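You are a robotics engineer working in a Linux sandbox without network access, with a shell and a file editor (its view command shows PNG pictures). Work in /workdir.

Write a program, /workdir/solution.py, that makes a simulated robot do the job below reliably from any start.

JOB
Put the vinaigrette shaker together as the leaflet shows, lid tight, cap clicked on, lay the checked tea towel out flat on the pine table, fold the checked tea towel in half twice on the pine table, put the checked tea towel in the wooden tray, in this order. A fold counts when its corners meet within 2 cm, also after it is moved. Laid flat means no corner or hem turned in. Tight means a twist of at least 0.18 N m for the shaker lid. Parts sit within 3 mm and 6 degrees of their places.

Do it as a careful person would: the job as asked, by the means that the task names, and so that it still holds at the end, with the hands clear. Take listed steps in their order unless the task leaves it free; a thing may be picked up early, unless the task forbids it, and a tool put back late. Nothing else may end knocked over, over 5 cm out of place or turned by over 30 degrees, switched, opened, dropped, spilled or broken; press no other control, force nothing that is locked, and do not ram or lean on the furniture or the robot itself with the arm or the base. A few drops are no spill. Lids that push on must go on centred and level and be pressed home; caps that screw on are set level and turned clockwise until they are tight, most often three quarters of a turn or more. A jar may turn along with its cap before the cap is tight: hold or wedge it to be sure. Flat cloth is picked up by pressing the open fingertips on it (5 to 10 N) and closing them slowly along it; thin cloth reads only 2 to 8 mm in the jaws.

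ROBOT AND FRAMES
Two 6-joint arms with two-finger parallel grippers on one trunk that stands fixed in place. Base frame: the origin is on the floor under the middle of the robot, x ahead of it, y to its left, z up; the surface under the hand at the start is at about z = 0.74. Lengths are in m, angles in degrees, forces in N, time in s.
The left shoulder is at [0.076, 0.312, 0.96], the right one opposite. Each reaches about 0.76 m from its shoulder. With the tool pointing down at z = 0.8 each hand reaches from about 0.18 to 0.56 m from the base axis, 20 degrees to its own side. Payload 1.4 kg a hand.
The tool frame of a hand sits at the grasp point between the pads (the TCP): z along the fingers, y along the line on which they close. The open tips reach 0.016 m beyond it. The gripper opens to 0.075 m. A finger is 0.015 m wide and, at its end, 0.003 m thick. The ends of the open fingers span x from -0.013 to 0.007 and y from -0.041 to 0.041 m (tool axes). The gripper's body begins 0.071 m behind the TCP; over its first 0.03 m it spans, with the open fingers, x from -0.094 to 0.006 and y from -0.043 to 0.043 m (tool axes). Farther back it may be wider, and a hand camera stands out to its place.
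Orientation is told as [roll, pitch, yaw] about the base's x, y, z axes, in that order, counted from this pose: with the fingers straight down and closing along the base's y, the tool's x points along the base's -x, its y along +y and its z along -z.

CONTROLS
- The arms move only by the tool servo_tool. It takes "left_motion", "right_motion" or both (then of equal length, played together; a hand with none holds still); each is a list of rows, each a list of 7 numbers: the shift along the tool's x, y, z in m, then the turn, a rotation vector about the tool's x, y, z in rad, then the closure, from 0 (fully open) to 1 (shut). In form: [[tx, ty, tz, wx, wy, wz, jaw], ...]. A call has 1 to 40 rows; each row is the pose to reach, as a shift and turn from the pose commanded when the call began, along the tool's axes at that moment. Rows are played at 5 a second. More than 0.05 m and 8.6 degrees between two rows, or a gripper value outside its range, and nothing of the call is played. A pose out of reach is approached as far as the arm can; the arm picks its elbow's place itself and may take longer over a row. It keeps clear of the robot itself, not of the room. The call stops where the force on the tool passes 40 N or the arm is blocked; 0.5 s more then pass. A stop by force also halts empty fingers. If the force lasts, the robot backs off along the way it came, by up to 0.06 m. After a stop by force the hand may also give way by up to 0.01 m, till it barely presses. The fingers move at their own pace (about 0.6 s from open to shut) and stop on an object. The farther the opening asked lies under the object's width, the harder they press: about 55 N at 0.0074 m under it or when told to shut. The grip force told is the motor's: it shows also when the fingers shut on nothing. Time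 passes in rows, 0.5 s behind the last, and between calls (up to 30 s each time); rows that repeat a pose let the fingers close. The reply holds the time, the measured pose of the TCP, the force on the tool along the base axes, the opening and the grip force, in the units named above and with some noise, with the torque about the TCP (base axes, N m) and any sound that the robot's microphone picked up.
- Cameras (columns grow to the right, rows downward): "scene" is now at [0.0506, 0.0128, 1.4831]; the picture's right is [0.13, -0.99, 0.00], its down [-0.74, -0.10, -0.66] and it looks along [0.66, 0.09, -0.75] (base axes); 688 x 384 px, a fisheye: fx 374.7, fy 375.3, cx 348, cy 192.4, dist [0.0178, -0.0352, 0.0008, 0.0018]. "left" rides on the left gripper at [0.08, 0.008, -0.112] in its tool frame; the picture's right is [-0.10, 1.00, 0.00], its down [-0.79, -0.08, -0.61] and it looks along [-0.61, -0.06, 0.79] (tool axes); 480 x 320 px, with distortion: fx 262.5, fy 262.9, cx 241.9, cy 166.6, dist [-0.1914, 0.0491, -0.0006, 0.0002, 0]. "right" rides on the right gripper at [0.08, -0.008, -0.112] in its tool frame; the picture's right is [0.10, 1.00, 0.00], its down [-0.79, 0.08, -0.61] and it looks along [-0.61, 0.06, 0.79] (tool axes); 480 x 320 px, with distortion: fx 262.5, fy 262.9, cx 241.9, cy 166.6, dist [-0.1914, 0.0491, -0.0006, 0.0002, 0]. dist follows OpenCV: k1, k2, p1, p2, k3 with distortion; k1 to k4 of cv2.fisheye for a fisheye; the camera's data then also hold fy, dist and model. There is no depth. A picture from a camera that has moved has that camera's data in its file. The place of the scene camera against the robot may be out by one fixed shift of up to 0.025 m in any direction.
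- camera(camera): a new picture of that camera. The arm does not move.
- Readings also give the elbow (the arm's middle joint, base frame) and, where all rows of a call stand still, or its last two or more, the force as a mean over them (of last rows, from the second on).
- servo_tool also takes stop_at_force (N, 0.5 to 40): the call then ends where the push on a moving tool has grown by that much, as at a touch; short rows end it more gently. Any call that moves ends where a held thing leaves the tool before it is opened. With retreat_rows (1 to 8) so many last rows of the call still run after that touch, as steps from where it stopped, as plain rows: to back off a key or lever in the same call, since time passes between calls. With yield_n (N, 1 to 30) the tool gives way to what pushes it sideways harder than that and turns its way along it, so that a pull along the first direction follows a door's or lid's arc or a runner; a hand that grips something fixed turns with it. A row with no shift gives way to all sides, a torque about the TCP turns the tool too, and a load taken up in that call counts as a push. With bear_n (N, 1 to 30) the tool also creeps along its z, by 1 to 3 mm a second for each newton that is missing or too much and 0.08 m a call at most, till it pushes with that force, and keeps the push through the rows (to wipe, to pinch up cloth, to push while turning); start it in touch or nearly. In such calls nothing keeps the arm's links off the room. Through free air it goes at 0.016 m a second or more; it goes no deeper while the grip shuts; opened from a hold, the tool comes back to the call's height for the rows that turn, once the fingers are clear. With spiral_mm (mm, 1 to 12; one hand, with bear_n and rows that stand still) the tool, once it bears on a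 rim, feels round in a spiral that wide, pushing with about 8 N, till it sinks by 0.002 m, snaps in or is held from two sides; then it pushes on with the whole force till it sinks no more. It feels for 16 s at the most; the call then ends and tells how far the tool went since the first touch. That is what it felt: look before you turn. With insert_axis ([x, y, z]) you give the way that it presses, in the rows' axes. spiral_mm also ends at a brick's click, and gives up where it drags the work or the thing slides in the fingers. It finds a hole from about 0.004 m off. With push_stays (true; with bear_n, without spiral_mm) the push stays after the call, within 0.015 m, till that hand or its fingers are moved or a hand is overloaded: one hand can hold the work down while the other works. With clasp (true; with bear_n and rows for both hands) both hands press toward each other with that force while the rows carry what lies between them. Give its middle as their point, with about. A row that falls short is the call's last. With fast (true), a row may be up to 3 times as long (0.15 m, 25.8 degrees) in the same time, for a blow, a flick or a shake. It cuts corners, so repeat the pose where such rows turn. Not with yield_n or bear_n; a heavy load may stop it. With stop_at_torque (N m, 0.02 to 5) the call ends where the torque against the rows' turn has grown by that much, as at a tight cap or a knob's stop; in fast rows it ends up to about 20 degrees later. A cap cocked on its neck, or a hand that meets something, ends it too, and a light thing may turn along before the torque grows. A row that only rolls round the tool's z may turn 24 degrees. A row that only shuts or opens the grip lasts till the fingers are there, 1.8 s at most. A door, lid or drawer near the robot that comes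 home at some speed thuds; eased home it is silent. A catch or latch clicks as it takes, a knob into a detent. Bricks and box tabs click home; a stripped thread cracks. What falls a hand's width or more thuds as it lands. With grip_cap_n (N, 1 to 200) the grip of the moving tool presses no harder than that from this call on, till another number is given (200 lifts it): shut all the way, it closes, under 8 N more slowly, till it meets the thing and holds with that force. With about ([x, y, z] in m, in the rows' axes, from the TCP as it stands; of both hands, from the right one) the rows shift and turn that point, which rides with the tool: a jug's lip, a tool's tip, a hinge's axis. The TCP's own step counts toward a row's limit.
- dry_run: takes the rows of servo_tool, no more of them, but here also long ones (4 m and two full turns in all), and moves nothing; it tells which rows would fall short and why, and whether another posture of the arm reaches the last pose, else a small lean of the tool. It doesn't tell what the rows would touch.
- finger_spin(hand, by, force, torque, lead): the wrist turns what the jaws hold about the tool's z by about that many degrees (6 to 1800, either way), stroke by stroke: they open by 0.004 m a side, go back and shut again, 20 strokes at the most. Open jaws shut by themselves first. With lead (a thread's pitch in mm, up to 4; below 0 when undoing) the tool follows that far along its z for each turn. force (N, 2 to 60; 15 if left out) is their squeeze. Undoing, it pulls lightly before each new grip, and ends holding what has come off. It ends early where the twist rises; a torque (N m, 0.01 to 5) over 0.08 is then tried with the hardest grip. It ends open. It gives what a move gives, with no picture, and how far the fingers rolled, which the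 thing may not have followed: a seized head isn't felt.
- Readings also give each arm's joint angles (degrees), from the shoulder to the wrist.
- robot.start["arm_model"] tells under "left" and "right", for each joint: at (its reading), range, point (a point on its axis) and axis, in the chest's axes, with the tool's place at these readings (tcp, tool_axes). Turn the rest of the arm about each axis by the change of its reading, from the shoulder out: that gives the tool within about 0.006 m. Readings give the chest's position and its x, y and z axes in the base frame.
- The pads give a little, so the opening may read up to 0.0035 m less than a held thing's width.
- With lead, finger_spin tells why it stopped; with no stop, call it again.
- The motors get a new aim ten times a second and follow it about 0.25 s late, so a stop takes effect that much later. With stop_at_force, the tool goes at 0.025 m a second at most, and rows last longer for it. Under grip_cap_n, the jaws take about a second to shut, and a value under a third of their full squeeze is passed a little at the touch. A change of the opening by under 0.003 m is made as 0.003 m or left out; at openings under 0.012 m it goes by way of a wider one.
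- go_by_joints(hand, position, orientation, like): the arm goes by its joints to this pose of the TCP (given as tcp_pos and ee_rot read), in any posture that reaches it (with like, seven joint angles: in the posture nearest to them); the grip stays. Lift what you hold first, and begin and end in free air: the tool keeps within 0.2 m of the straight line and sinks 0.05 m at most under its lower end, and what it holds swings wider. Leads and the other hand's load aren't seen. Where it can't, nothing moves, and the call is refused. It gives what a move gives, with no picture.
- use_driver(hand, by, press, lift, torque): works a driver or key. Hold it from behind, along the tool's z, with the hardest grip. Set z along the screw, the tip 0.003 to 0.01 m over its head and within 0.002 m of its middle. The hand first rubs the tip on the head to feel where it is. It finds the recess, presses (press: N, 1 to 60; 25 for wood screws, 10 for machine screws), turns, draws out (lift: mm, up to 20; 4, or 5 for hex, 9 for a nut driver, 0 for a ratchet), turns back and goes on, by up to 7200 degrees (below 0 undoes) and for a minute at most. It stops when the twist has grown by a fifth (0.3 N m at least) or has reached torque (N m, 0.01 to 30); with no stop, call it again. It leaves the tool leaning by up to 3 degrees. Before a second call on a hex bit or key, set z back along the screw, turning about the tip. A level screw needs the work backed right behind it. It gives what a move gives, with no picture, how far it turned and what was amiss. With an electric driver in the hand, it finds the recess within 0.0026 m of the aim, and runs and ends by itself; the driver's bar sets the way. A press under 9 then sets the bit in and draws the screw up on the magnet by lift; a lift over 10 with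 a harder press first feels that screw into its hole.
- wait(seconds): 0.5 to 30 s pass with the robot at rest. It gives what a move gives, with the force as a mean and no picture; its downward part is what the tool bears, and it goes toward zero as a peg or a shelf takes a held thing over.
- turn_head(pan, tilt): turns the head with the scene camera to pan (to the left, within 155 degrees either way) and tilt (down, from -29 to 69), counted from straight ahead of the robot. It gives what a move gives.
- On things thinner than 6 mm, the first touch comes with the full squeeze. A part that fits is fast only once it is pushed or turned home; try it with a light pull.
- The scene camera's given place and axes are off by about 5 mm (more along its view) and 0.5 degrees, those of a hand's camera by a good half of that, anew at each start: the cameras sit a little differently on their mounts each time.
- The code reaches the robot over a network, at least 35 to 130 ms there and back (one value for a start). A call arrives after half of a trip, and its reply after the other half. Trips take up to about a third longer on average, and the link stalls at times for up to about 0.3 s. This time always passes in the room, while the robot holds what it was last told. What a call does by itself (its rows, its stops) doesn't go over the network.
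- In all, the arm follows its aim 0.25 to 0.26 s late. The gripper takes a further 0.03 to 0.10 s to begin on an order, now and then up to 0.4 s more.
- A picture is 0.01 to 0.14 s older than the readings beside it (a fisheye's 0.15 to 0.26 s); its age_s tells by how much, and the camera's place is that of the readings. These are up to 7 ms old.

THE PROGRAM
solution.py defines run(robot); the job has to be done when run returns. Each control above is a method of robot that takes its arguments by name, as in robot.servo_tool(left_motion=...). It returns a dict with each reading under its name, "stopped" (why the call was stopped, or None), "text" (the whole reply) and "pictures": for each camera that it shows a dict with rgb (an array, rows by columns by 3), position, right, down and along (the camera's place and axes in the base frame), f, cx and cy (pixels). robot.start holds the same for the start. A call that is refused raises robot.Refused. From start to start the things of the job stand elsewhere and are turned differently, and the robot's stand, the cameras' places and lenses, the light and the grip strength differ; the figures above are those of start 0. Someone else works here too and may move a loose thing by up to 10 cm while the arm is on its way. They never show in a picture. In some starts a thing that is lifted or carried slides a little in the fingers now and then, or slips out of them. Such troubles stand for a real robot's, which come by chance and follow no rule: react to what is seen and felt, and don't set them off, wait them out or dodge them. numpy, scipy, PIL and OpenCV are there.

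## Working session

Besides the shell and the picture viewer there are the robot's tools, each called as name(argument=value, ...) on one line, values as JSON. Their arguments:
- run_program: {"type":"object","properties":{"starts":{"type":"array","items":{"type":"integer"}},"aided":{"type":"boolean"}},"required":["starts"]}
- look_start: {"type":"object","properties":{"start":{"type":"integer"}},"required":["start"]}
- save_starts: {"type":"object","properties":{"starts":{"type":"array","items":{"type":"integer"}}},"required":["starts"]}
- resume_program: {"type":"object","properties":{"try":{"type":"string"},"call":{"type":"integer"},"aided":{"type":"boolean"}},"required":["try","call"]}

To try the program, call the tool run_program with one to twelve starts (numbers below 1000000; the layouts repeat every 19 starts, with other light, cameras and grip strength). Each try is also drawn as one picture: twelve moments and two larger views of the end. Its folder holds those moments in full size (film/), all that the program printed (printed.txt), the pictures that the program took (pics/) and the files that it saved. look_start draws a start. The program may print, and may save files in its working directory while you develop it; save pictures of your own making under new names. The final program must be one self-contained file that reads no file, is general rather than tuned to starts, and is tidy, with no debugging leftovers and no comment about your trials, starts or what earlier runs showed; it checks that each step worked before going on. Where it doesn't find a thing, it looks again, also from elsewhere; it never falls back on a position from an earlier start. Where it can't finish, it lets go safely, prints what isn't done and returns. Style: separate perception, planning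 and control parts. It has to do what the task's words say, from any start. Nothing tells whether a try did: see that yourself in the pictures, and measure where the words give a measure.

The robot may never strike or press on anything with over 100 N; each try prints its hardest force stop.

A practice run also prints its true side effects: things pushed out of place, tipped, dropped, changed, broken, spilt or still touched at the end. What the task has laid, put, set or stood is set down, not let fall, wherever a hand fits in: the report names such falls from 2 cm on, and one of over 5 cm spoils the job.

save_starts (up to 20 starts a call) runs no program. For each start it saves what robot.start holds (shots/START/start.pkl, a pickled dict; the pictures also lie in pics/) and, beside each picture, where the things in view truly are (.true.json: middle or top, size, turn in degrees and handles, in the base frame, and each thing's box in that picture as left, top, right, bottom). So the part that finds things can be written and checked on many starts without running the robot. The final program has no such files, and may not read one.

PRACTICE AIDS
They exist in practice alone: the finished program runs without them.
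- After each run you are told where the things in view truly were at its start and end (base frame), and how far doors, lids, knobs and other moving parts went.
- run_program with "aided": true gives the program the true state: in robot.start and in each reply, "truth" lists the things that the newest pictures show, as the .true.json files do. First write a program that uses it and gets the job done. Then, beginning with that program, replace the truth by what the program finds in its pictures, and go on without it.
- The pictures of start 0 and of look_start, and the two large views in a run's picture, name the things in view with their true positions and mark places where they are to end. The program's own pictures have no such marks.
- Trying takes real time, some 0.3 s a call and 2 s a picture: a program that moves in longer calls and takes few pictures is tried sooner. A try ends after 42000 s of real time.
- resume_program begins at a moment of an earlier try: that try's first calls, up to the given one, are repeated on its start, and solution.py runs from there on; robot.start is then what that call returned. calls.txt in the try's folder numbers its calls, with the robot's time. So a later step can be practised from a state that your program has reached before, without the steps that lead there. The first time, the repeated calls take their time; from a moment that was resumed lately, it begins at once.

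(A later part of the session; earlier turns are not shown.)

```bash
cd /workdir/dev && grep -h -A3 -E "held2" ../runs/108_start13[47]/trace.txt | grep -E "hangs"; grep -h -E "\] lies" ../runs/108_start13[47]/trace.txt; cat > b4.py <<'E'
from env import *
L=load_log(sys.argv[1],False); c0=L.get('call0',0)
for k in range(int(sys.argv[2]),int(sys.argv[3])):
    name,arg,rep=L['calls'][k-c0]
    if name=='servo_tool':
        print(k+1,round(rep['time'],1),len(arg.get('right_motion',[])),*[(mm(np.array(rep[h+'_tcp_pos'])-(0,0,TABLE)),rep[h+'_force'],rep[h+'_opening'],rep[h+'_grip_force']) for h in('right','left')],rep['stopped'])
E
python3 b4.py 110_start159 274 298; python3 b4.py 111_start159 279 291; grep '>' ../runs/110_start159/trace.txt
```

```text
275 705.5 11 ([416, -126, 36], [0.4, -0.4, 0.4], 0.0749, 0.0) ([415, 79, 40], [0.7, -0.3, 0.8], 0.0749, 0.0) None
276 707.8 6 ([415, -125, 20], [-0.2, -0.3, 1.0], 0.0749, 0.1) ([414, 79, 23], [0.3, -0.5, 0.8], 0.072, 0.1) None
277 709.3 4 ([414, -125, 19], [0.9, -1.8, 6.0], 0.0749, 0.1) ([412, 80, 20], [0.5, -0.2, 5.5], 0.072, 0.0) None
278 711.2 4 ([412, -125, 18], [-0.8, -1.7, 14.7], 0.0734, 0.1) ([411, 80, 19], [0.8, 0.4, 12.0], 0.072, 0.2) None
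279 712.6 4 ([412, -125, 18], [-0.5, -1.4, 14.1], 0.0734, 0.0) ([411, 80, 18], [-0.9, 1.2, 12.0], 0.072, 0.1) None
280 714.1 4 ([412, -125, 18], [-2.0, -1.6, 14.3], 0.0734, 0.1) ([411, 80, 18], [-1.4, 2.0, 11.3], 0.072, 0.0) None
281 715.5 4 ([413, -125, 18], [-1.0, -1.1, 14.5], 0.0734, 0.1) ([411, 80, 18], [-1.6, 1.0, 12.4], 0.072, 0.0) None
282 717.7 6 ([413, -125, 18], [-1.5, -0.6, 12.8], 0.0587, 0.8) ([411, 80, 18], [-1.5, 1.7, 12.0], 0.0587, 1.8) None
284 719.9 6 ([413, -125, 18], [-1.0, -0.3, 14.7], 0.0436, 1.8) ([411, 80, 18], [-2.7, 2.0, 11.7], 0.0436, 1.3) None
286 722.4 6 ([413, -125, 18], [-1.1, -0.2, 14.5], 0.0284, 1.9) ([411, 80, 18], [-0.5, 1.2, 12.9], 0.0284, 2.3) None
288 724.6 6 ([414, -125, 18], [-0.9, -1.4, 14.4], 0.0191, 3.1) ([411, 80, 18], [-1.4, 1.0, 12.3], 0.0198, 1.4) None
290 726.0 6 ([415, -125, 19], [0.1, -0.2, 5.0], 0.0173, 4.6) ([413, 80, 21], [-0.4, 0.3, 4.6], 0.0169, 1.1) stopped in row 1 (right hand): the held thing left the tool; the commanded pose is now the measured one
291 728.0 7 ([416, -126, 19], [-2.9, 0.5, 5.1], 0.0133, 1.1) ([412, 82, 19], [-1.7, 0.5, 6.8], 0.013, 0.3) None
293 729.4 6 ([416, -125, 19], [-1.1, 0.5, 3.7], 0.0119, 0.0) ([412, 81, 21], [1.0, -0.6, 4.0], 0.0083, 2.2) stopped in row 1 (right hand): the held thing left the tool; the commanded pose is now the measured one
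294 731.4 7 ([413, -128, 19], [2.4, 1.7, 4.8], 0.0036, 55.3) ([409, 80, 23], [1.4, -1.8, 0.1], 0.0032, 55.2) None
296 732.8 3 ([406, -129, 30], [0.5, 0.7, -0.4], 0.0036, 56.1) ([408, 79, 45], [-0.3, -1.4, -1.0], 0.0032, 55.7) None
298 734.5 4 ([410, -132, 45], [0.2, 2.6, -0.8], 0.0036, 55.7) ([408, 82, 48], [-0.7, -2.5, -1.6], 0.0032, 54.8) None
280 715.3 4 ([414, -127, 18], [-1.3, -1.5, 13.7], 0.0745, 0.1) ([411, 79, 19], [-0.5, 0.2, 12.8], 0.072, 0.1) None
281 716.8 4 ([414, -127, 18], [-1.2, -1.2, 12.5], 0.0742, 0.1) ([412, 80, 18], [-1.1, 0.8, 12.4], 0.072, 0.0) None
282 718.2 4 ([415, -126, 18], [-3.4, -1.7, 12.6], 0.0742, 0.0) ([412, 80, 18], [-2.3, 1.6, 12.5], 0.072, 0.1) None
283 726.0 8 ([416, -126, 19], [-0.8, 0.2, 4.7], 0.0133, 2.5) ([415, 80, 20], [-0.8, -0.2, 5.6], 0.0126, 1.9) stopped in row 5 (right hand): the held thing left the tool; the commanded pose is now the measured one
284 728.0 7 ([416, -128, 19], [0.6, -0.1, 2.3], 0.013, 1.6) ([412, 79, 22], [0.1, 0.1, 1.2], 0.0126, 1.3) None
286 729.6 4 ([420, -125, 42], [-0.1, -0.2, -0.4], 0.0126, 0.0) ([417, 71, 48], [0.5, 0.2, -1.7], 0.0122, 1.2) None
288 732.4 7 ([420, -125, 42], [-0.3, 0.7, -0.8], 0.0022, 24.9) ([417, 71, 50], [-0.9, 0.7, 0.5], 0.0101, 6.6) None
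290 734.0 4 ([418, -132, 46], [0.6, 0.8, -1.9], 0.0022, 25.0) ([412, 78, 50], [0.2, -1.6, 0.0], 0.0101, 7.1) None
291 735.0 1 ([420, -131, 57], [0.5, 1.3, -1.8], 0.0022, 24.4) ([410, 79, 55], [0.6, -1.5, -1.6], 0.0101, 6.4) None
[290]    > stopped in row 1 (right hand): the held thing left the tool; the commanded pose is now the measured one
[293]    > stopped in row 1 (right hand): the held thing left the tool; the commanded pose is now the measured one
```

```bash
cd /workdir/dev && cat > e1.py <<'E'
from ed import *
sub('60_towel.py','''        push = {arm: arm.load for arm in goals}
        for _ in range(4):
''','''        push, before = {arm: arm.load for arm in goals}, {arm: (arm.goal, arm.course, arm.load) for arm in goals}
        for _ in range(4):
''')
sub('60_towel.py','''                arm.gap, rows = arm.opening, 4
''','''                arm.gap, (arm.goal, arm.course, arm.load), rows = arm.opening, before[arm], 2
            with contextlib.suppress(Dropped):
                self.rig.play({arm: [Step(arm.goal, arm.gap, arm.load)] for arm in goals}, free=False)
''')
E
cat ed.py; python3 e1.py; sed -i 's/for h in (0.04,0.09)\*show/for h in (0.09,)*show/' y4.py; ./mk.sh y4.py Folder 'G(job,force=16,steps=(0,),rows=2)' 109_start159:afold1
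```

```text
def sub(f,a,b,n=1):
    f='/workdir/dev/src/'+f if '/' not in f else f
    s=open(f).read(); assert s.count(a)==n,(f,a,s.count(a)); open(f,'w').write(s.replace(a,b))
def cut(f,a,b,new):
    """replace from start of a up to (not including) b; b=None: to the end"""
    f='/workdir/dev/src/'+f if '/' not in f else f
    s=open(f).read(); assert s.count(a)==1,(f,a,s.count(a)); i=s.index(a); j=len(s) if b is None else s.index(b,i+len(a)); open(f,'w').write(s[:i]+new+s[j:])
resume 109_start159 call 269 t 692.8
```

resume_program(try="109_start159", call=269, aided=true)

```text
start 159: the program ran to its end; ended at 767 s after 30 calls; force stops 0; side effects: none; picture: runs/112_start159/film.png
truly, at the start (base frame, m): vinaigrette shaker middle [0.412, 0.199, 0.807], turned 68.0 degrees; strainer insert middle [0.397, 0.331, 0.754], turned -109.0 degrees; shaker lid middle [0.308, 0.271, 0.766], turned 86.0 degrees; spout cap middle [0.28, 0.192, 0.753], turned -58.0 degrees; checked tea towel middle [0.34, -0.112, 0.767], its own corners [[0.363, -0.172, 0.741], [0.219, -0.064, 0.741], [0.258, -0.163, 0.745], [0.501, -0.062, 0.741]], 16% lying open; pine table top [0.535, -0.1, 0.74], turned -90.0 degrees; linen tray top [0.331, -0.417, 0.745], turned -102.0 degrees; prep board middle [0.312, 0.282, 0.743], turned -100.0 degrees; wooden tray middle [0.331, -0.417, 0.755], turned -102.0 degrees
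truly, at the end (base frame, m): vinaigrette shaker middle [0.346, 0.449, 0.8], turned 108.0 degrees; strainer insert middle [0.397, 0.331, 0.754], turned -109.0 degrees; shaker lid middle [0.315, 0.288, 0.766], turned 83.0 degrees; spout cap middle [0.242, 0.142, 0.753], turned 121.0 degrees; checked tea towel middle [0.43, -0.059, 0.744], its own corners [[0.284, -0.105, 0.747], [0.285, -0.103, 0.741], [0.292, -0.09, 0.741], [0.308, -0.114, 0.741]], 27% lying open; pine table top [0.535, -0.1, 0.74], turned -90.0 degrees; linen tray top [0.331, -0.417, 0.745], turned -102.0 degrees; wooden tray middle [0.331, -0.417, 0.755], turned -102.0 degrees; prep board middle [0.312, 0.282, 0.743], turned -100.0 degrees
[282] 0 4 4 18 u [30 26 34 31] v [3 3 1 2] slip [4 3]
[284] up 4 4 -1 u [30 26 33 31] v [3 3 1 2] slip [4 2]
[287] 0.09 4 4 -2 u [81 77 85 81] v [-1 0 1 2] slip [4 4]
[293] lay [[-2 2] [-3 17] [23 7]] z [6 1 1 1] max 29
[299] fold2 [188, 251] [[0 2] [-2 17] [25 6]] z [7 1 1 1] max 29
real 218 calls 299
```

```bash
cd /workdir/dev; ./mk.sh y4.py Folder 'G(job,force=25,steps=(0,),rows=3,inset=0.032)' 109_start159:afold1
```

```text
resume 109_start159 call 269 t 692.8
```

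resume_program(try="109_start159", call=269, aided=true)

```text
start 159: the program ran to its end; ended at 771 s after 33 calls; force stops 0; side effects: none; picture: runs/113_start159/film.png
truly, at the start (base frame, m): vinaigrette shaker middle [0.412, 0.199, 0.807], turned 68.0 degrees; strainer insert middle [0.397, 0.331, 0.754], turned -109.0 degrees; shaker lid middle [0.308, 0.271, 0.766], turned 86.0 degrees; spout cap middle [0.28, 0.192, 0.753], turned -58.0 degrees; checked tea towel middle [0.34, -0.112, 0.767], its own corners [[0.363, -0.172, 0.741], [0.219, -0.064, 0.741], [0.258, -0.163, 0.745], [0.501, -0.062, 0.741]], 16% lying open; pine table top [0.535, -0.1, 0.74], turned -90.0 degrees; linen tray top [0.331, -0.417, 0.745], turned -102.0 degrees; prep board middle [0.312, 0.282, 0.743], turned -100.0 degrees; wooden tray middle [0.331, -0.417, 0.755], turned -102.0 degrees
truly, at the end (base frame, m): vinaigrette shaker middle [0.346, 0.449, 0.8], turned 108.0 degrees; strainer insert middle [0.397, 0.331, 0.754], turned -109.0 degrees; shaker lid middle [0.315, 0.288, 0.766], turned 83.0 degrees; spout cap middle [0.242, 0.142, 0.753], turned 121.0 degrees; checked tea towel middle [0.427, -0.065, 0.746], its own corners [[0.293, -0.133, 0.745], [0.288, -0.119, 0.741], [0.29, -0.098, 0.741], [0.306, -0.116, 0.741]], 27% lying open; pine table top [0.535, -0.1, 0.74], turned -90.0 degrees; linen tray top [0.331, -0.417, 0.745], turned -102.0 degrees; wooden tray middle [0.331, -0.417, 0.755], turned -102.0 degrees; prep board middle [0.312, 0.282, 0.743], turned -100.0 degrees
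[285] 0 7 6 27 u [51 29 33 30] v [-4 3 1 2] slip [22 3]
[287] up 3 3 -1 u [60 38 28 25] v [-6 -1 6 7] slip [22 3]
[290] 0.09 3 3 -2 u [111 91 79 74] v [-14 -7 1 3] slip [20 5]
[296] lay [[-14 10] [-24 27] [0 22]] z [4 1 1 1] max 36
[302] fold2 [192, 252] [[-12 9] [-23 27] [1 21]] z [5 1 1 1] max 35
real 250 calls 302
```

```bash
cd /workdir/dev && grep -h -E "\] (hangs|lies|down|hanging)" ../runs/11[023]_start159/trace.txt; ls ../runs/112_start159/film | tail -4; cat > b3.py <<'E'
from env import *
ims=[]
for r in sys.argv[1:]:
    r=glob.glob(f'/workdir/runs/{r}*')[0].split('/')[-1]; L=load_log(r)
    for k,s in L['states'].items():
        if 'fold2' in k or 'pat2' in k:
            v=[v for v in L['views'] if v.call<=s[0] and v.fisheye][-1]; t=v.truth['checked tea towel']; c=np.array(t['own_corners']); print(r,k,t['top_z'])
            g=Grid((0.24,0.62),(-0.26,0.14),0.0008); im=np.dstack([v.from_above(v.rgb[...,i].astype(np.float32),g,0.745) for i in range(3)]).astype(np.uint8).copy()
            for j,p in enumerate(g.cells(c)): cv2.circle(im,(int(p[1]),int(p[0])),3,(0,0,255),-1)
            ims.append(im[::-1,::-1])
show(ims,3,1.0)
E
python3 b3.py 109_start159 110 112 109_start158
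```

```text
[307] hanging [[186, -42, 44], [200, -46, 40], [210, -44, 28], [205, -52, 46]] []
[307] hangs uv [[-21, -3], [-8, 2], [0, 9], [0, 0]] z [44, 40, 28, 46] max 29
[309] down [[286, -106, 6], [288, -103, 1], [293, -91, 1], [305, -111, 1]] []
[309] lies uv [[0, 0], [0, 4], [-3, 16], [18, 7]] z [6, 1, 1, 1] max 23 [[6, 3, 4], [2, -2, 4]]
[291] hanging [[186, -42, 41], [203, -47, 37], [213, -39, 24], [207, -46, 42]] []
[291] hangs uv [[-19, -9], [-3, -3], [1, 9], [0, 0]] z [41, 37, 24, 42] max 32
[293] down [[280, -107, 6], [280, -104, 1], [287, -91, 1], [303, -115, 1]] []
[293] lies uv [[0, 0], [-2, 2], [-3, 17], [23, 7]] z [6, 1, 1, 1] max 29 [[4, 8, 6], [0, 3, 5]]
[294] hanging [[166, -52, 60], [183, -45, 42], [204, -43, 22], [200, -47, 39]] []
[294] hangs uv [[0, 0], [10, 15], [26, 29], [25, 24]] z [60, 42, 22, 39] max 54
[296] down [[288, -131, 4], [282, -115, 1], [284, -95, 1], [300, -113, 1]] []
[296] lies uv [[0, 0], [-14, 10], [-24, 27], [0, 22]] z [4, 1, 1, 1] max 36 [[4, 10, 7], [3, 6, 7]]
08_748s.png
09_767s.png
10_767s.png
11_767s.png
109_start159 afold2 0.769
109_start159 apat2 0.769
110_start159 fold2 0.773
112_start159 fold2 0.775
109_start158 afold2 0.766
109_start158 apat2 0.766
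```

View /workdir/view/a.png

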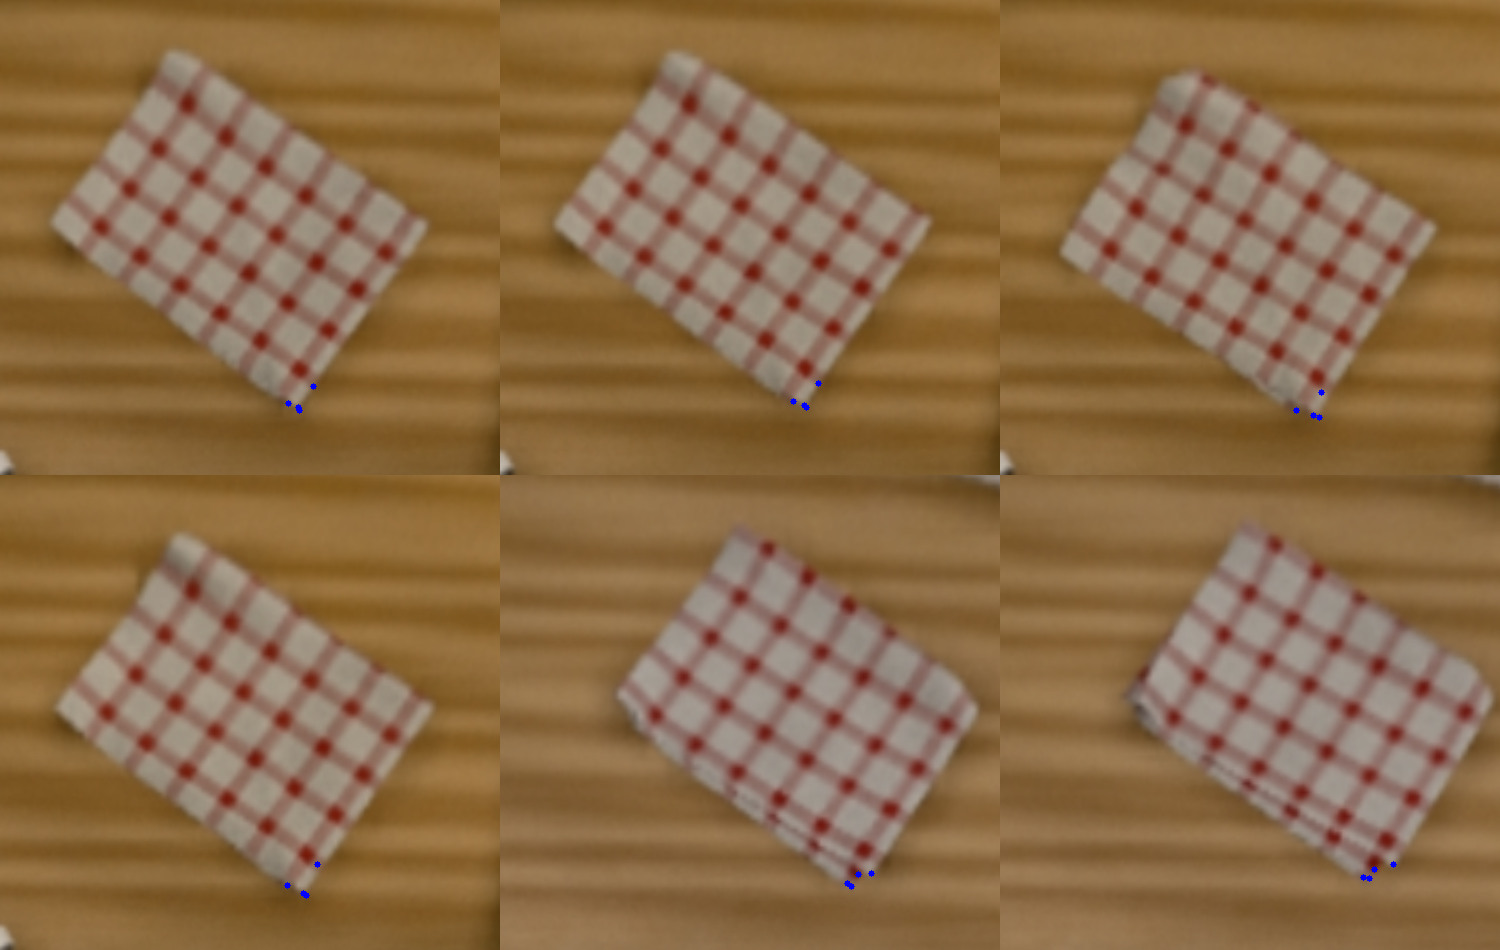

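```bash
cd /workdir/dev && cat > b3.py <<'E'
from env import *
ims=[]
L=load_log('110_start159')
for v in L['views']:
    t=v.truth['checked tea towel']; print(v.call,v.fisheye,t['top_z'],t.get('size'),t['centre'])
    if not v.fisheye and v.call>280: ims.append(cv2.resize(v.rgb[70:230,110:380],None,fx=2,fy=2,interpolation=cv2.INTER_CUBIC))
print(t)
show(ims,3,1.0)
E
python3 b3.py
```

```text
270 True 0.768 None [0.417, -0.021, 0.742]
272 False 0.768 None [0.417, -0.021, 0.742]
273 False 0.768 None [0.417, -0.021, 0.742]
283 False 0.765 None [0.415, -0.021, 0.743]
285 False 0.766 None [0.415, -0.021, 0.743]
287 False 0.769 None [0.415, -0.021, 0.743]
289 False 0.77 None [0.415, -0.021, 0.743]
292 False 0.772 None [0.415, -0.02, 0.744]
295 False 0.775 None [0.415, -0.021, 0.744]
297 False 0.794 None [0.412, -0.022, 0.748]
300 False 0.81 None [0.416, -0.023, 0.755]
303 False 0.861 None [0.42, -0.024, 0.781]
307 True 0.963 None [0.263, 0.046, 0.868]
309 True 0.781 None [0.43, -0.063, 0.747]
315 True 0.773 None [0.428, -0.062, 0.745]
{'name': 'checked tea towel', 'centre': [0.428, -0.062, 0.745], 'corners': [[0.286, -0.116, 0.746], [0.434, -0.212, 0.741], [0.554, -0.016, 0.766], [0.417, 0.091, 0.749]], 'top_z': 0.773, 'own_corners': [[0.286, -0.116, 0.746], [0.288, -0.111, 0.741], [0.292, -0.097, 0.741], [0.306, -0.117, 0.741]], 'lies_open': 0.26}
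```

View /workdir/view/a.png

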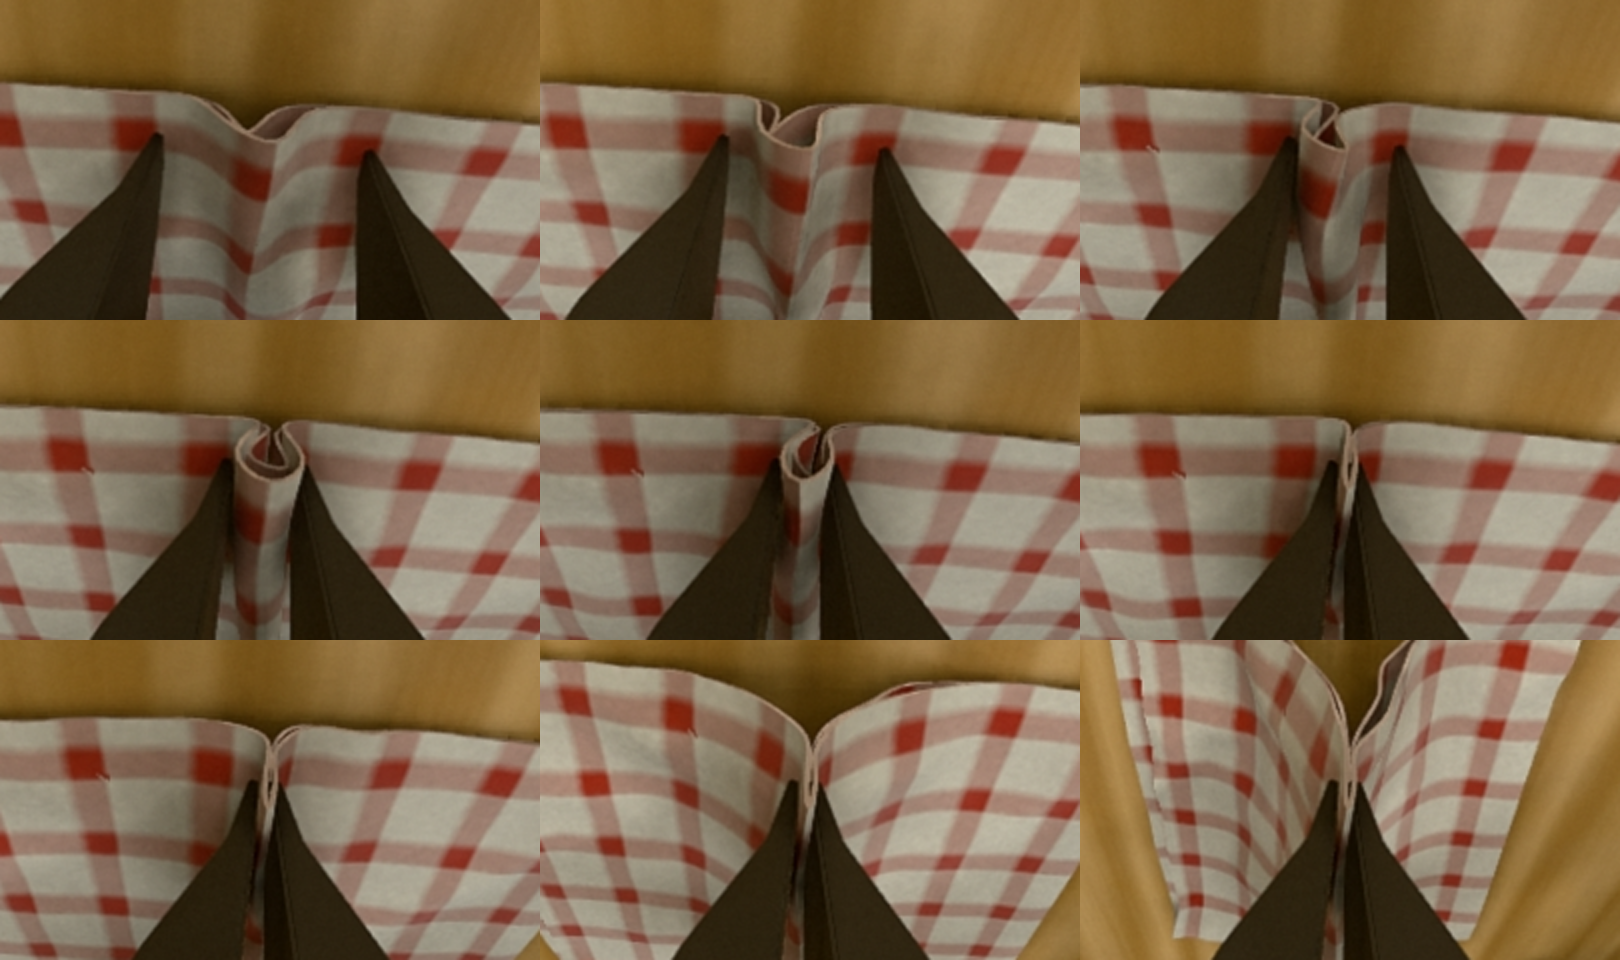

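```bash
cd /workdir/dev && cat > e1.py <<'E'
from ed import *
cut('60_towel.py','    def lay_doubled(','        push = {arm: outward','''    def lay_doubled(self, span, drop, crease, way, pull, back, drag, doubt=0.02, floor=0.008, grip=0.4, again=False, first=0):
        """Lays both hanging halves out along `way`, with the crease ending at a place and the fingers pointing `back` degrees backward."""
        arms, along = self.rig.arms, heading(way)
        stations = laying(drop, drag, doubt, floor, grip)
        stations = [(-0.6 * drop, 0.6 * drop), (-drop, drop + 0.045)] * again + [(stations[0][0], drop + 0.045)] + stations[1:]
        leftward = way + 90 * np.sign(cross2(along, fingertips(self.rig.left) - fingertips(self.rig.right)))
        outward = {arm: heading(leftward) * arm.side for arm in arms}
        ways = {arm: [self.grips[arm].station(vec(crease, TABLE + height) + outward[arm] * span / 2 + along * ahead,
                                              bearing(-outward[arm]), -along * np.interp(height, (0.02, 0.1), (back, first)))
                      for ahead, height in stations] for arm in arms}
''')
sub('60_towel.py','''    def take_again(self, sheet, inset=0.011, pitch=27):
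        self.take_ridges(sheet, {self.rig.right: Ridge(sheet.size / 2 * (0, -1), 90, inset, pitch, 6),
                                 self.rig.left: Ridge(sheet.size / 2 * (0, 1), -90, 0.016, 10)})''','''    def take_again(self, sheet, inset=0.02, pitch=10, shift=(0, 0)):
        self.take_ridges(sheet, {self.rig.right: Ridge(vec(shift[0], -sheet.size[1] / 2), 90, inset, pitch, 6),
                                 self.rig.left: Ridge(vec(shift[1], sheet.size[1] / 2), -90, 0.016, 10)})''')
E
python3 e1.py; cat >> y4.py <<'E'
def take(job,force=14,inset=0.02,pitch=10,shift=(0,0),gap=0.074):
    rig=job.rig; S=Sheet(job.survey(),0); a=C(); ORD[0]=np.lexsort((a[:,2],a[:,0]>a[:,0].mean())); C0[:]=rel(S.yaw),S.yaw
    job.RIDGE_GAP,job.RIDGE_FORCE=gap,force; drop,crease,way=job.take_again(S,inset,pitch,shift); st(job,'held',False)
    return job.lift_doubled(drop+0.045,3),drop
def lays(job,span,drop,*options):
    last=None
    for way,crease,o in options:
        o=dict(dict(back=40,drag=0.03,doubt=0.015),**o)
        if last and last!=way: job.lift_doubled(drop+0.06,3)
        job.lay_doubled(span,drop,vec(crease),way,3,again=last==way,**o); last=way
        hang=[l for l in LOG['lines'] if '] hanging' in l][-1]; z=np.array(eval(hang[hang.index('[[') :-3]))[ORD[0]][[1,0,2,3],2]
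        trace('lay',way,terse(*o.values()),'hang',z,two(way),level=0)
E
sed -i 's/rows=8)$/rows=8)/; s/for arm, inward in inwards.items()}, 0, rows=8)/for arm, inward in inwards.items()}, 0, rows=3)/' src/60_towel.py
python3 dry.py y4.py Folder 'lays(job,*take(job),(-35,(0.47,-0.1),dict(first=70)),(-145,(0.33,-0.1),dict(first=80)),(-160,(0.33,-0.08),dict(first=80)),(-60,(0.45,-0.1),dict(first=70))); print(*[l for l in LOG["lines"] if "carry" in l],sep="\n")' 109_start159:afold1 | tail -40
```

```text
[0] held 2 2 0 u [0 0 0 0] v [0 0 0 0] slip [0 0]
[0] lay -35 40 0.03 0.015 70 hang [5 1 1 2] [[6 3] [292 216] [289 208]] z [5 1 1 2] max 363
[0] lay -145 40 0.03 0.015 80 hang [5 1 1 2] [[-5 5] [-303 201] [-294 200]] z [5 1 1 2] max 363
[0] lay -160 40 0.03 0.015 80 hang [5 1 1 2] [[-6 3] [-344 116] [-336 117]] z [5 1 1 2] max 363
[0] lay -60 40 0.03 0.015 70 hang [5 1 1 2] [[4 6] [174 319] [174 311]] z [5 1 1 2] max 363
[0] carry 0.041 [(9, 9, -90, 0), (9, 9, 90, 0)]
[0] carry 0.045 [(13, 13, -90, 0), (12, 12, 90, 0)]
[0] carry 0.047 [(9, 9, -125, 0), (64, 64, 55, 0)]
[0] carry 0.045 [(16, 14, -125, 0), (66, 30, 55, 0)]
[0] carry 0.046 [(15, 15, -125, 0), (30, 30, 55, 0)]
[0] carry 0.048 [(25, 25, -125, 0), (30, 27, 55, 0)]
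[0] carry 0.036 [(61, 61, -55, 0), (62, 62, 125, 0)]
[0] carry 0.036 [(78, 2, -55, 0), (69, 32, 125, 0)]
[0] carry 0.039 [(2, 2, -55, 0), (33, 33, 125, 0)]
[0] carry 0.046 [(7, 7, -55, 0), (36, 36, 125, 0)]
[0] carry 0.036 [(62, 62, -70, 0), (74, 74, 110, 0)]
[0] carry 0.036 [(72, 21, -70, 0), (75, 30, 110, 0)]
[0] carry 0.042 [(21, 21, -70, 0), (32, 32, 110, 0)]
[0] carry 0.049 [(25, 25, -70, 0), (38, 37, 110, 0)]
[0] carry 0.036 [(23, 23, -150, 0), (61, 61, 30, 0)]
[0] carry 0.036 [(24, 12, -150, 0), (74, 32, 30, 0)]
rows 336
```

```bash
cd /workdir/dev && python3 dry.py y4.py Folder 'lays(job,*take(job),(-170,(0.34,-0.05),dict(first=80,drag=0.01)),(-170,(0.34,-0.05),dict(first=0,drag=0.01)),(-120,(0.36,-0.08),dict(first=80,drag=0.01)),(-100,(0.38,-0.1),dict(first=80,drag=0.01))); print(*[l for l in LOG["lines"] if "carry" in l],sep="\n"); p=WORKTOP.points(0)[job.layout.leaflet]; print(p.min(0),p.max(0),lane(job.layout))' 109_start159:afold1 | tail -40
```

```text
[0] held 2 2 0 u [0 0 0 0] v [0 0 0 0] slip [0 0]
[0] lay -170 40 0.01 0.015 80 hang [5 1 1 2] [[-7 2] [-359 54] [-351 57]] z [5 1 1 2] max 363
[0] lay -170 40 0.01 0.015 0 hang [5 1 1 2] [[-7 2] [-359 54] [-351 57]] z [5 1 1 2] max 363
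  close left [0.291 0.023 0.841] 0.004
[0] lay -120 40 0.01 0.015 80 hang [5 1 1 2] [[-3 7] [-189 310] [-182 306]] z [5 1 1 2] max 363
  guard 0.018 29 30 0.005 [array([ 0.276, -0.083,  0.77 ]), array([ 0.484, -0.126,  0.762])]
  close left [0.289 0.038 0.869] 0.005
[0] lay -100 40 0.01 0.015 80 hang [5 1 1 2] [[0 7] [-72 356] [-67 350]] z [5 1 1 2] max 363
[0] carry 0.041 [(9, 9, -90, 0), (9, 9, 90, 0)]
[0] carry 0.045 [(13, 13, -90, 0), (12, 12, 90, 0)]
[0] carry 0.036 [(52, 52, -80, 0), (51, 51, 100, 0)]
[0] carry 0.036 [(68, 31, -80, 0), (65, 30, 100, 0)]
[0] carry 0.045 [(30, 22, -80, 0), (31, 25, 100, 0)]
[0] carry 0.036 [(21, 21, -80, 0), (22, 20, 100, 0)]
[0] carry 0.039 [(22, 22, -80, 0), (20, 20, 100, 0)]
[0] carry 0.043 [(25, 25, -80, 0), (23, 23, 100, 0)]
[0] carry 0.036 [(73, 73, -30, 0), (70, 70, 150, 0)]
[0] carry 0.03 [(74, 31, -32, 0), (77, 31, 139, 0)]
[0] carry 0.035 [(40, 40, -32, 0), (35, 35, 136, 0)]
[0] carry 0.036 [(42, 37, -32, 0), (57, 57, 138, 0)]
[0] carry 0.036 [(54, 54, -10, 0), (77, 77, 170, 0)]
[0] carry 0.018 [(60, 31, -13, 0), (83, 32, 139, 0)]
[ 0.648 -0.26   0.   ] [0.796 0.204 0.   ] (np.float64(-0.2692124423042451), np.float64(0.1754289008069037))
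rows 314
```

```bash
cd /workdir/dev; ./mk.sh y4.py Folder 'lays(job,*take(job),(-170,(0.34,-0.05),dict(first=80,drag=0.01)),(-170,(0.34,-0.05),dict(first=0,drag=0.01)),(-170,(0.34,-0.05),dict(first=80,drag=0.03,doubt=0.025)),(-140,(0.35,-0.1),dict(first=85,drag=0.01))); job.leave_crease(-140,0); job.survey(); trace(two(-140),level=0); mark("fold2",job)' 109_start159:afold1
```

```text
resume 109_start159 call 269 t 692.8
```

resume_program(try="109_start159", call=269, aided=true)

```text
start 159: the program ran to its end; ended at 827 s after 44 calls; force stops 0; side effects: none; picture: runs/114_start159/film.png
truly, at the start (base frame, m): vinaigrette shaker middle [0.412, 0.199, 0.807], turned 68.0 degrees; strainer insert middle [0.397, 0.331, 0.754], turned -109.0 degrees; shaker lid middle [0.308, 0.271, 0.766], turned 86.0 degrees; spout cap middle [0.28, 0.192, 0.753], turned -58.0 degrees; checked tea towel middle [0.34, -0.112, 0.767], its own corners [[0.363, -0.172, 0.741], [0.219, -0.064, 0.741], [0.258, -0.163, 0.745], [0.501, -0.062, 0.741]], 16% lying open; pine table top [0.535, -0.1, 0.74], turned -90.0 degrees; linen tray top [0.331, -0.417, 0.745], turned -102.0 degrees; prep board middle [0.312, 0.282, 0.743], turned -100.0 degrees; wooden tray middle [0.331, -0.417, 0.755], turned -102.0 degrees
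truly, at the end (base frame, m): vinaigrette shaker middle [0.346, 0.449, 0.8], turned 108.0 degrees; strainer insert middle [0.397, 0.331, 0.754], turned -109.0 degrees; shaker lid middle [0.315, 0.288, 0.766], turned 83.0 degrees; spout cap middle [0.242, 0.142, 0.753], turned 121.0 degrees; checked tea towel middle [0.407, -0.055, 0.745], its own corners [[0.548, -0.093, 0.741], [0.554, -0.08, 0.747], [0.548, -0.061, 0.742], [0.54, -0.083, 0.745]], 26% lying open; pine table top [0.535, -0.1, 0.74], turned -90.0 degrees; linen tray top [0.331, -0.417, 0.745], turned -102.0 degrees; wooden tray middle [0.331, -0.417, 0.755], turned -102.0 degrees; prep board middle [0.312, 0.282, 0.743], turned -100.0 degrees
[287] held 4 3 -1 u [31 27 32 28] v [2 2 0 2] slip [4 4]
[293] lay -170 40 0.01 0.015 80 hang [51 48 40 63] [[-14 -6] [-33 -25] [-15 -16]] z [1 6 1 3] max 41
[297] lay -170 40 0.01 0.015 0 hang [60 55 46 67] [[-17 -6] [-38 -19] [-22 -11]] z [1 4 1 2] max 42
[301] lay -170 40 0.03 0.025 80 hang [64 63 60 87] [[-12 -4] [-21 -19] [-1 -11]] z [1 7 3 5] max 28
[307] lay -140 40 0.01 0.015 85 hang [57 55 52 78] [[-12 -5] [-20 -25] [0 -14]] z [1 7 2 5] max 32
[313] [[-13 -6] [-21 -25] [0 -13]] z [1 7 2 5] max 32
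real 525 calls 313
```

```bash
cd /workdir/dev; python3 w3.py 109 laid 5 0.66 156:150-380 166:160-340 163:280-430 155:240-340 161:160-230
```

```text
26
```

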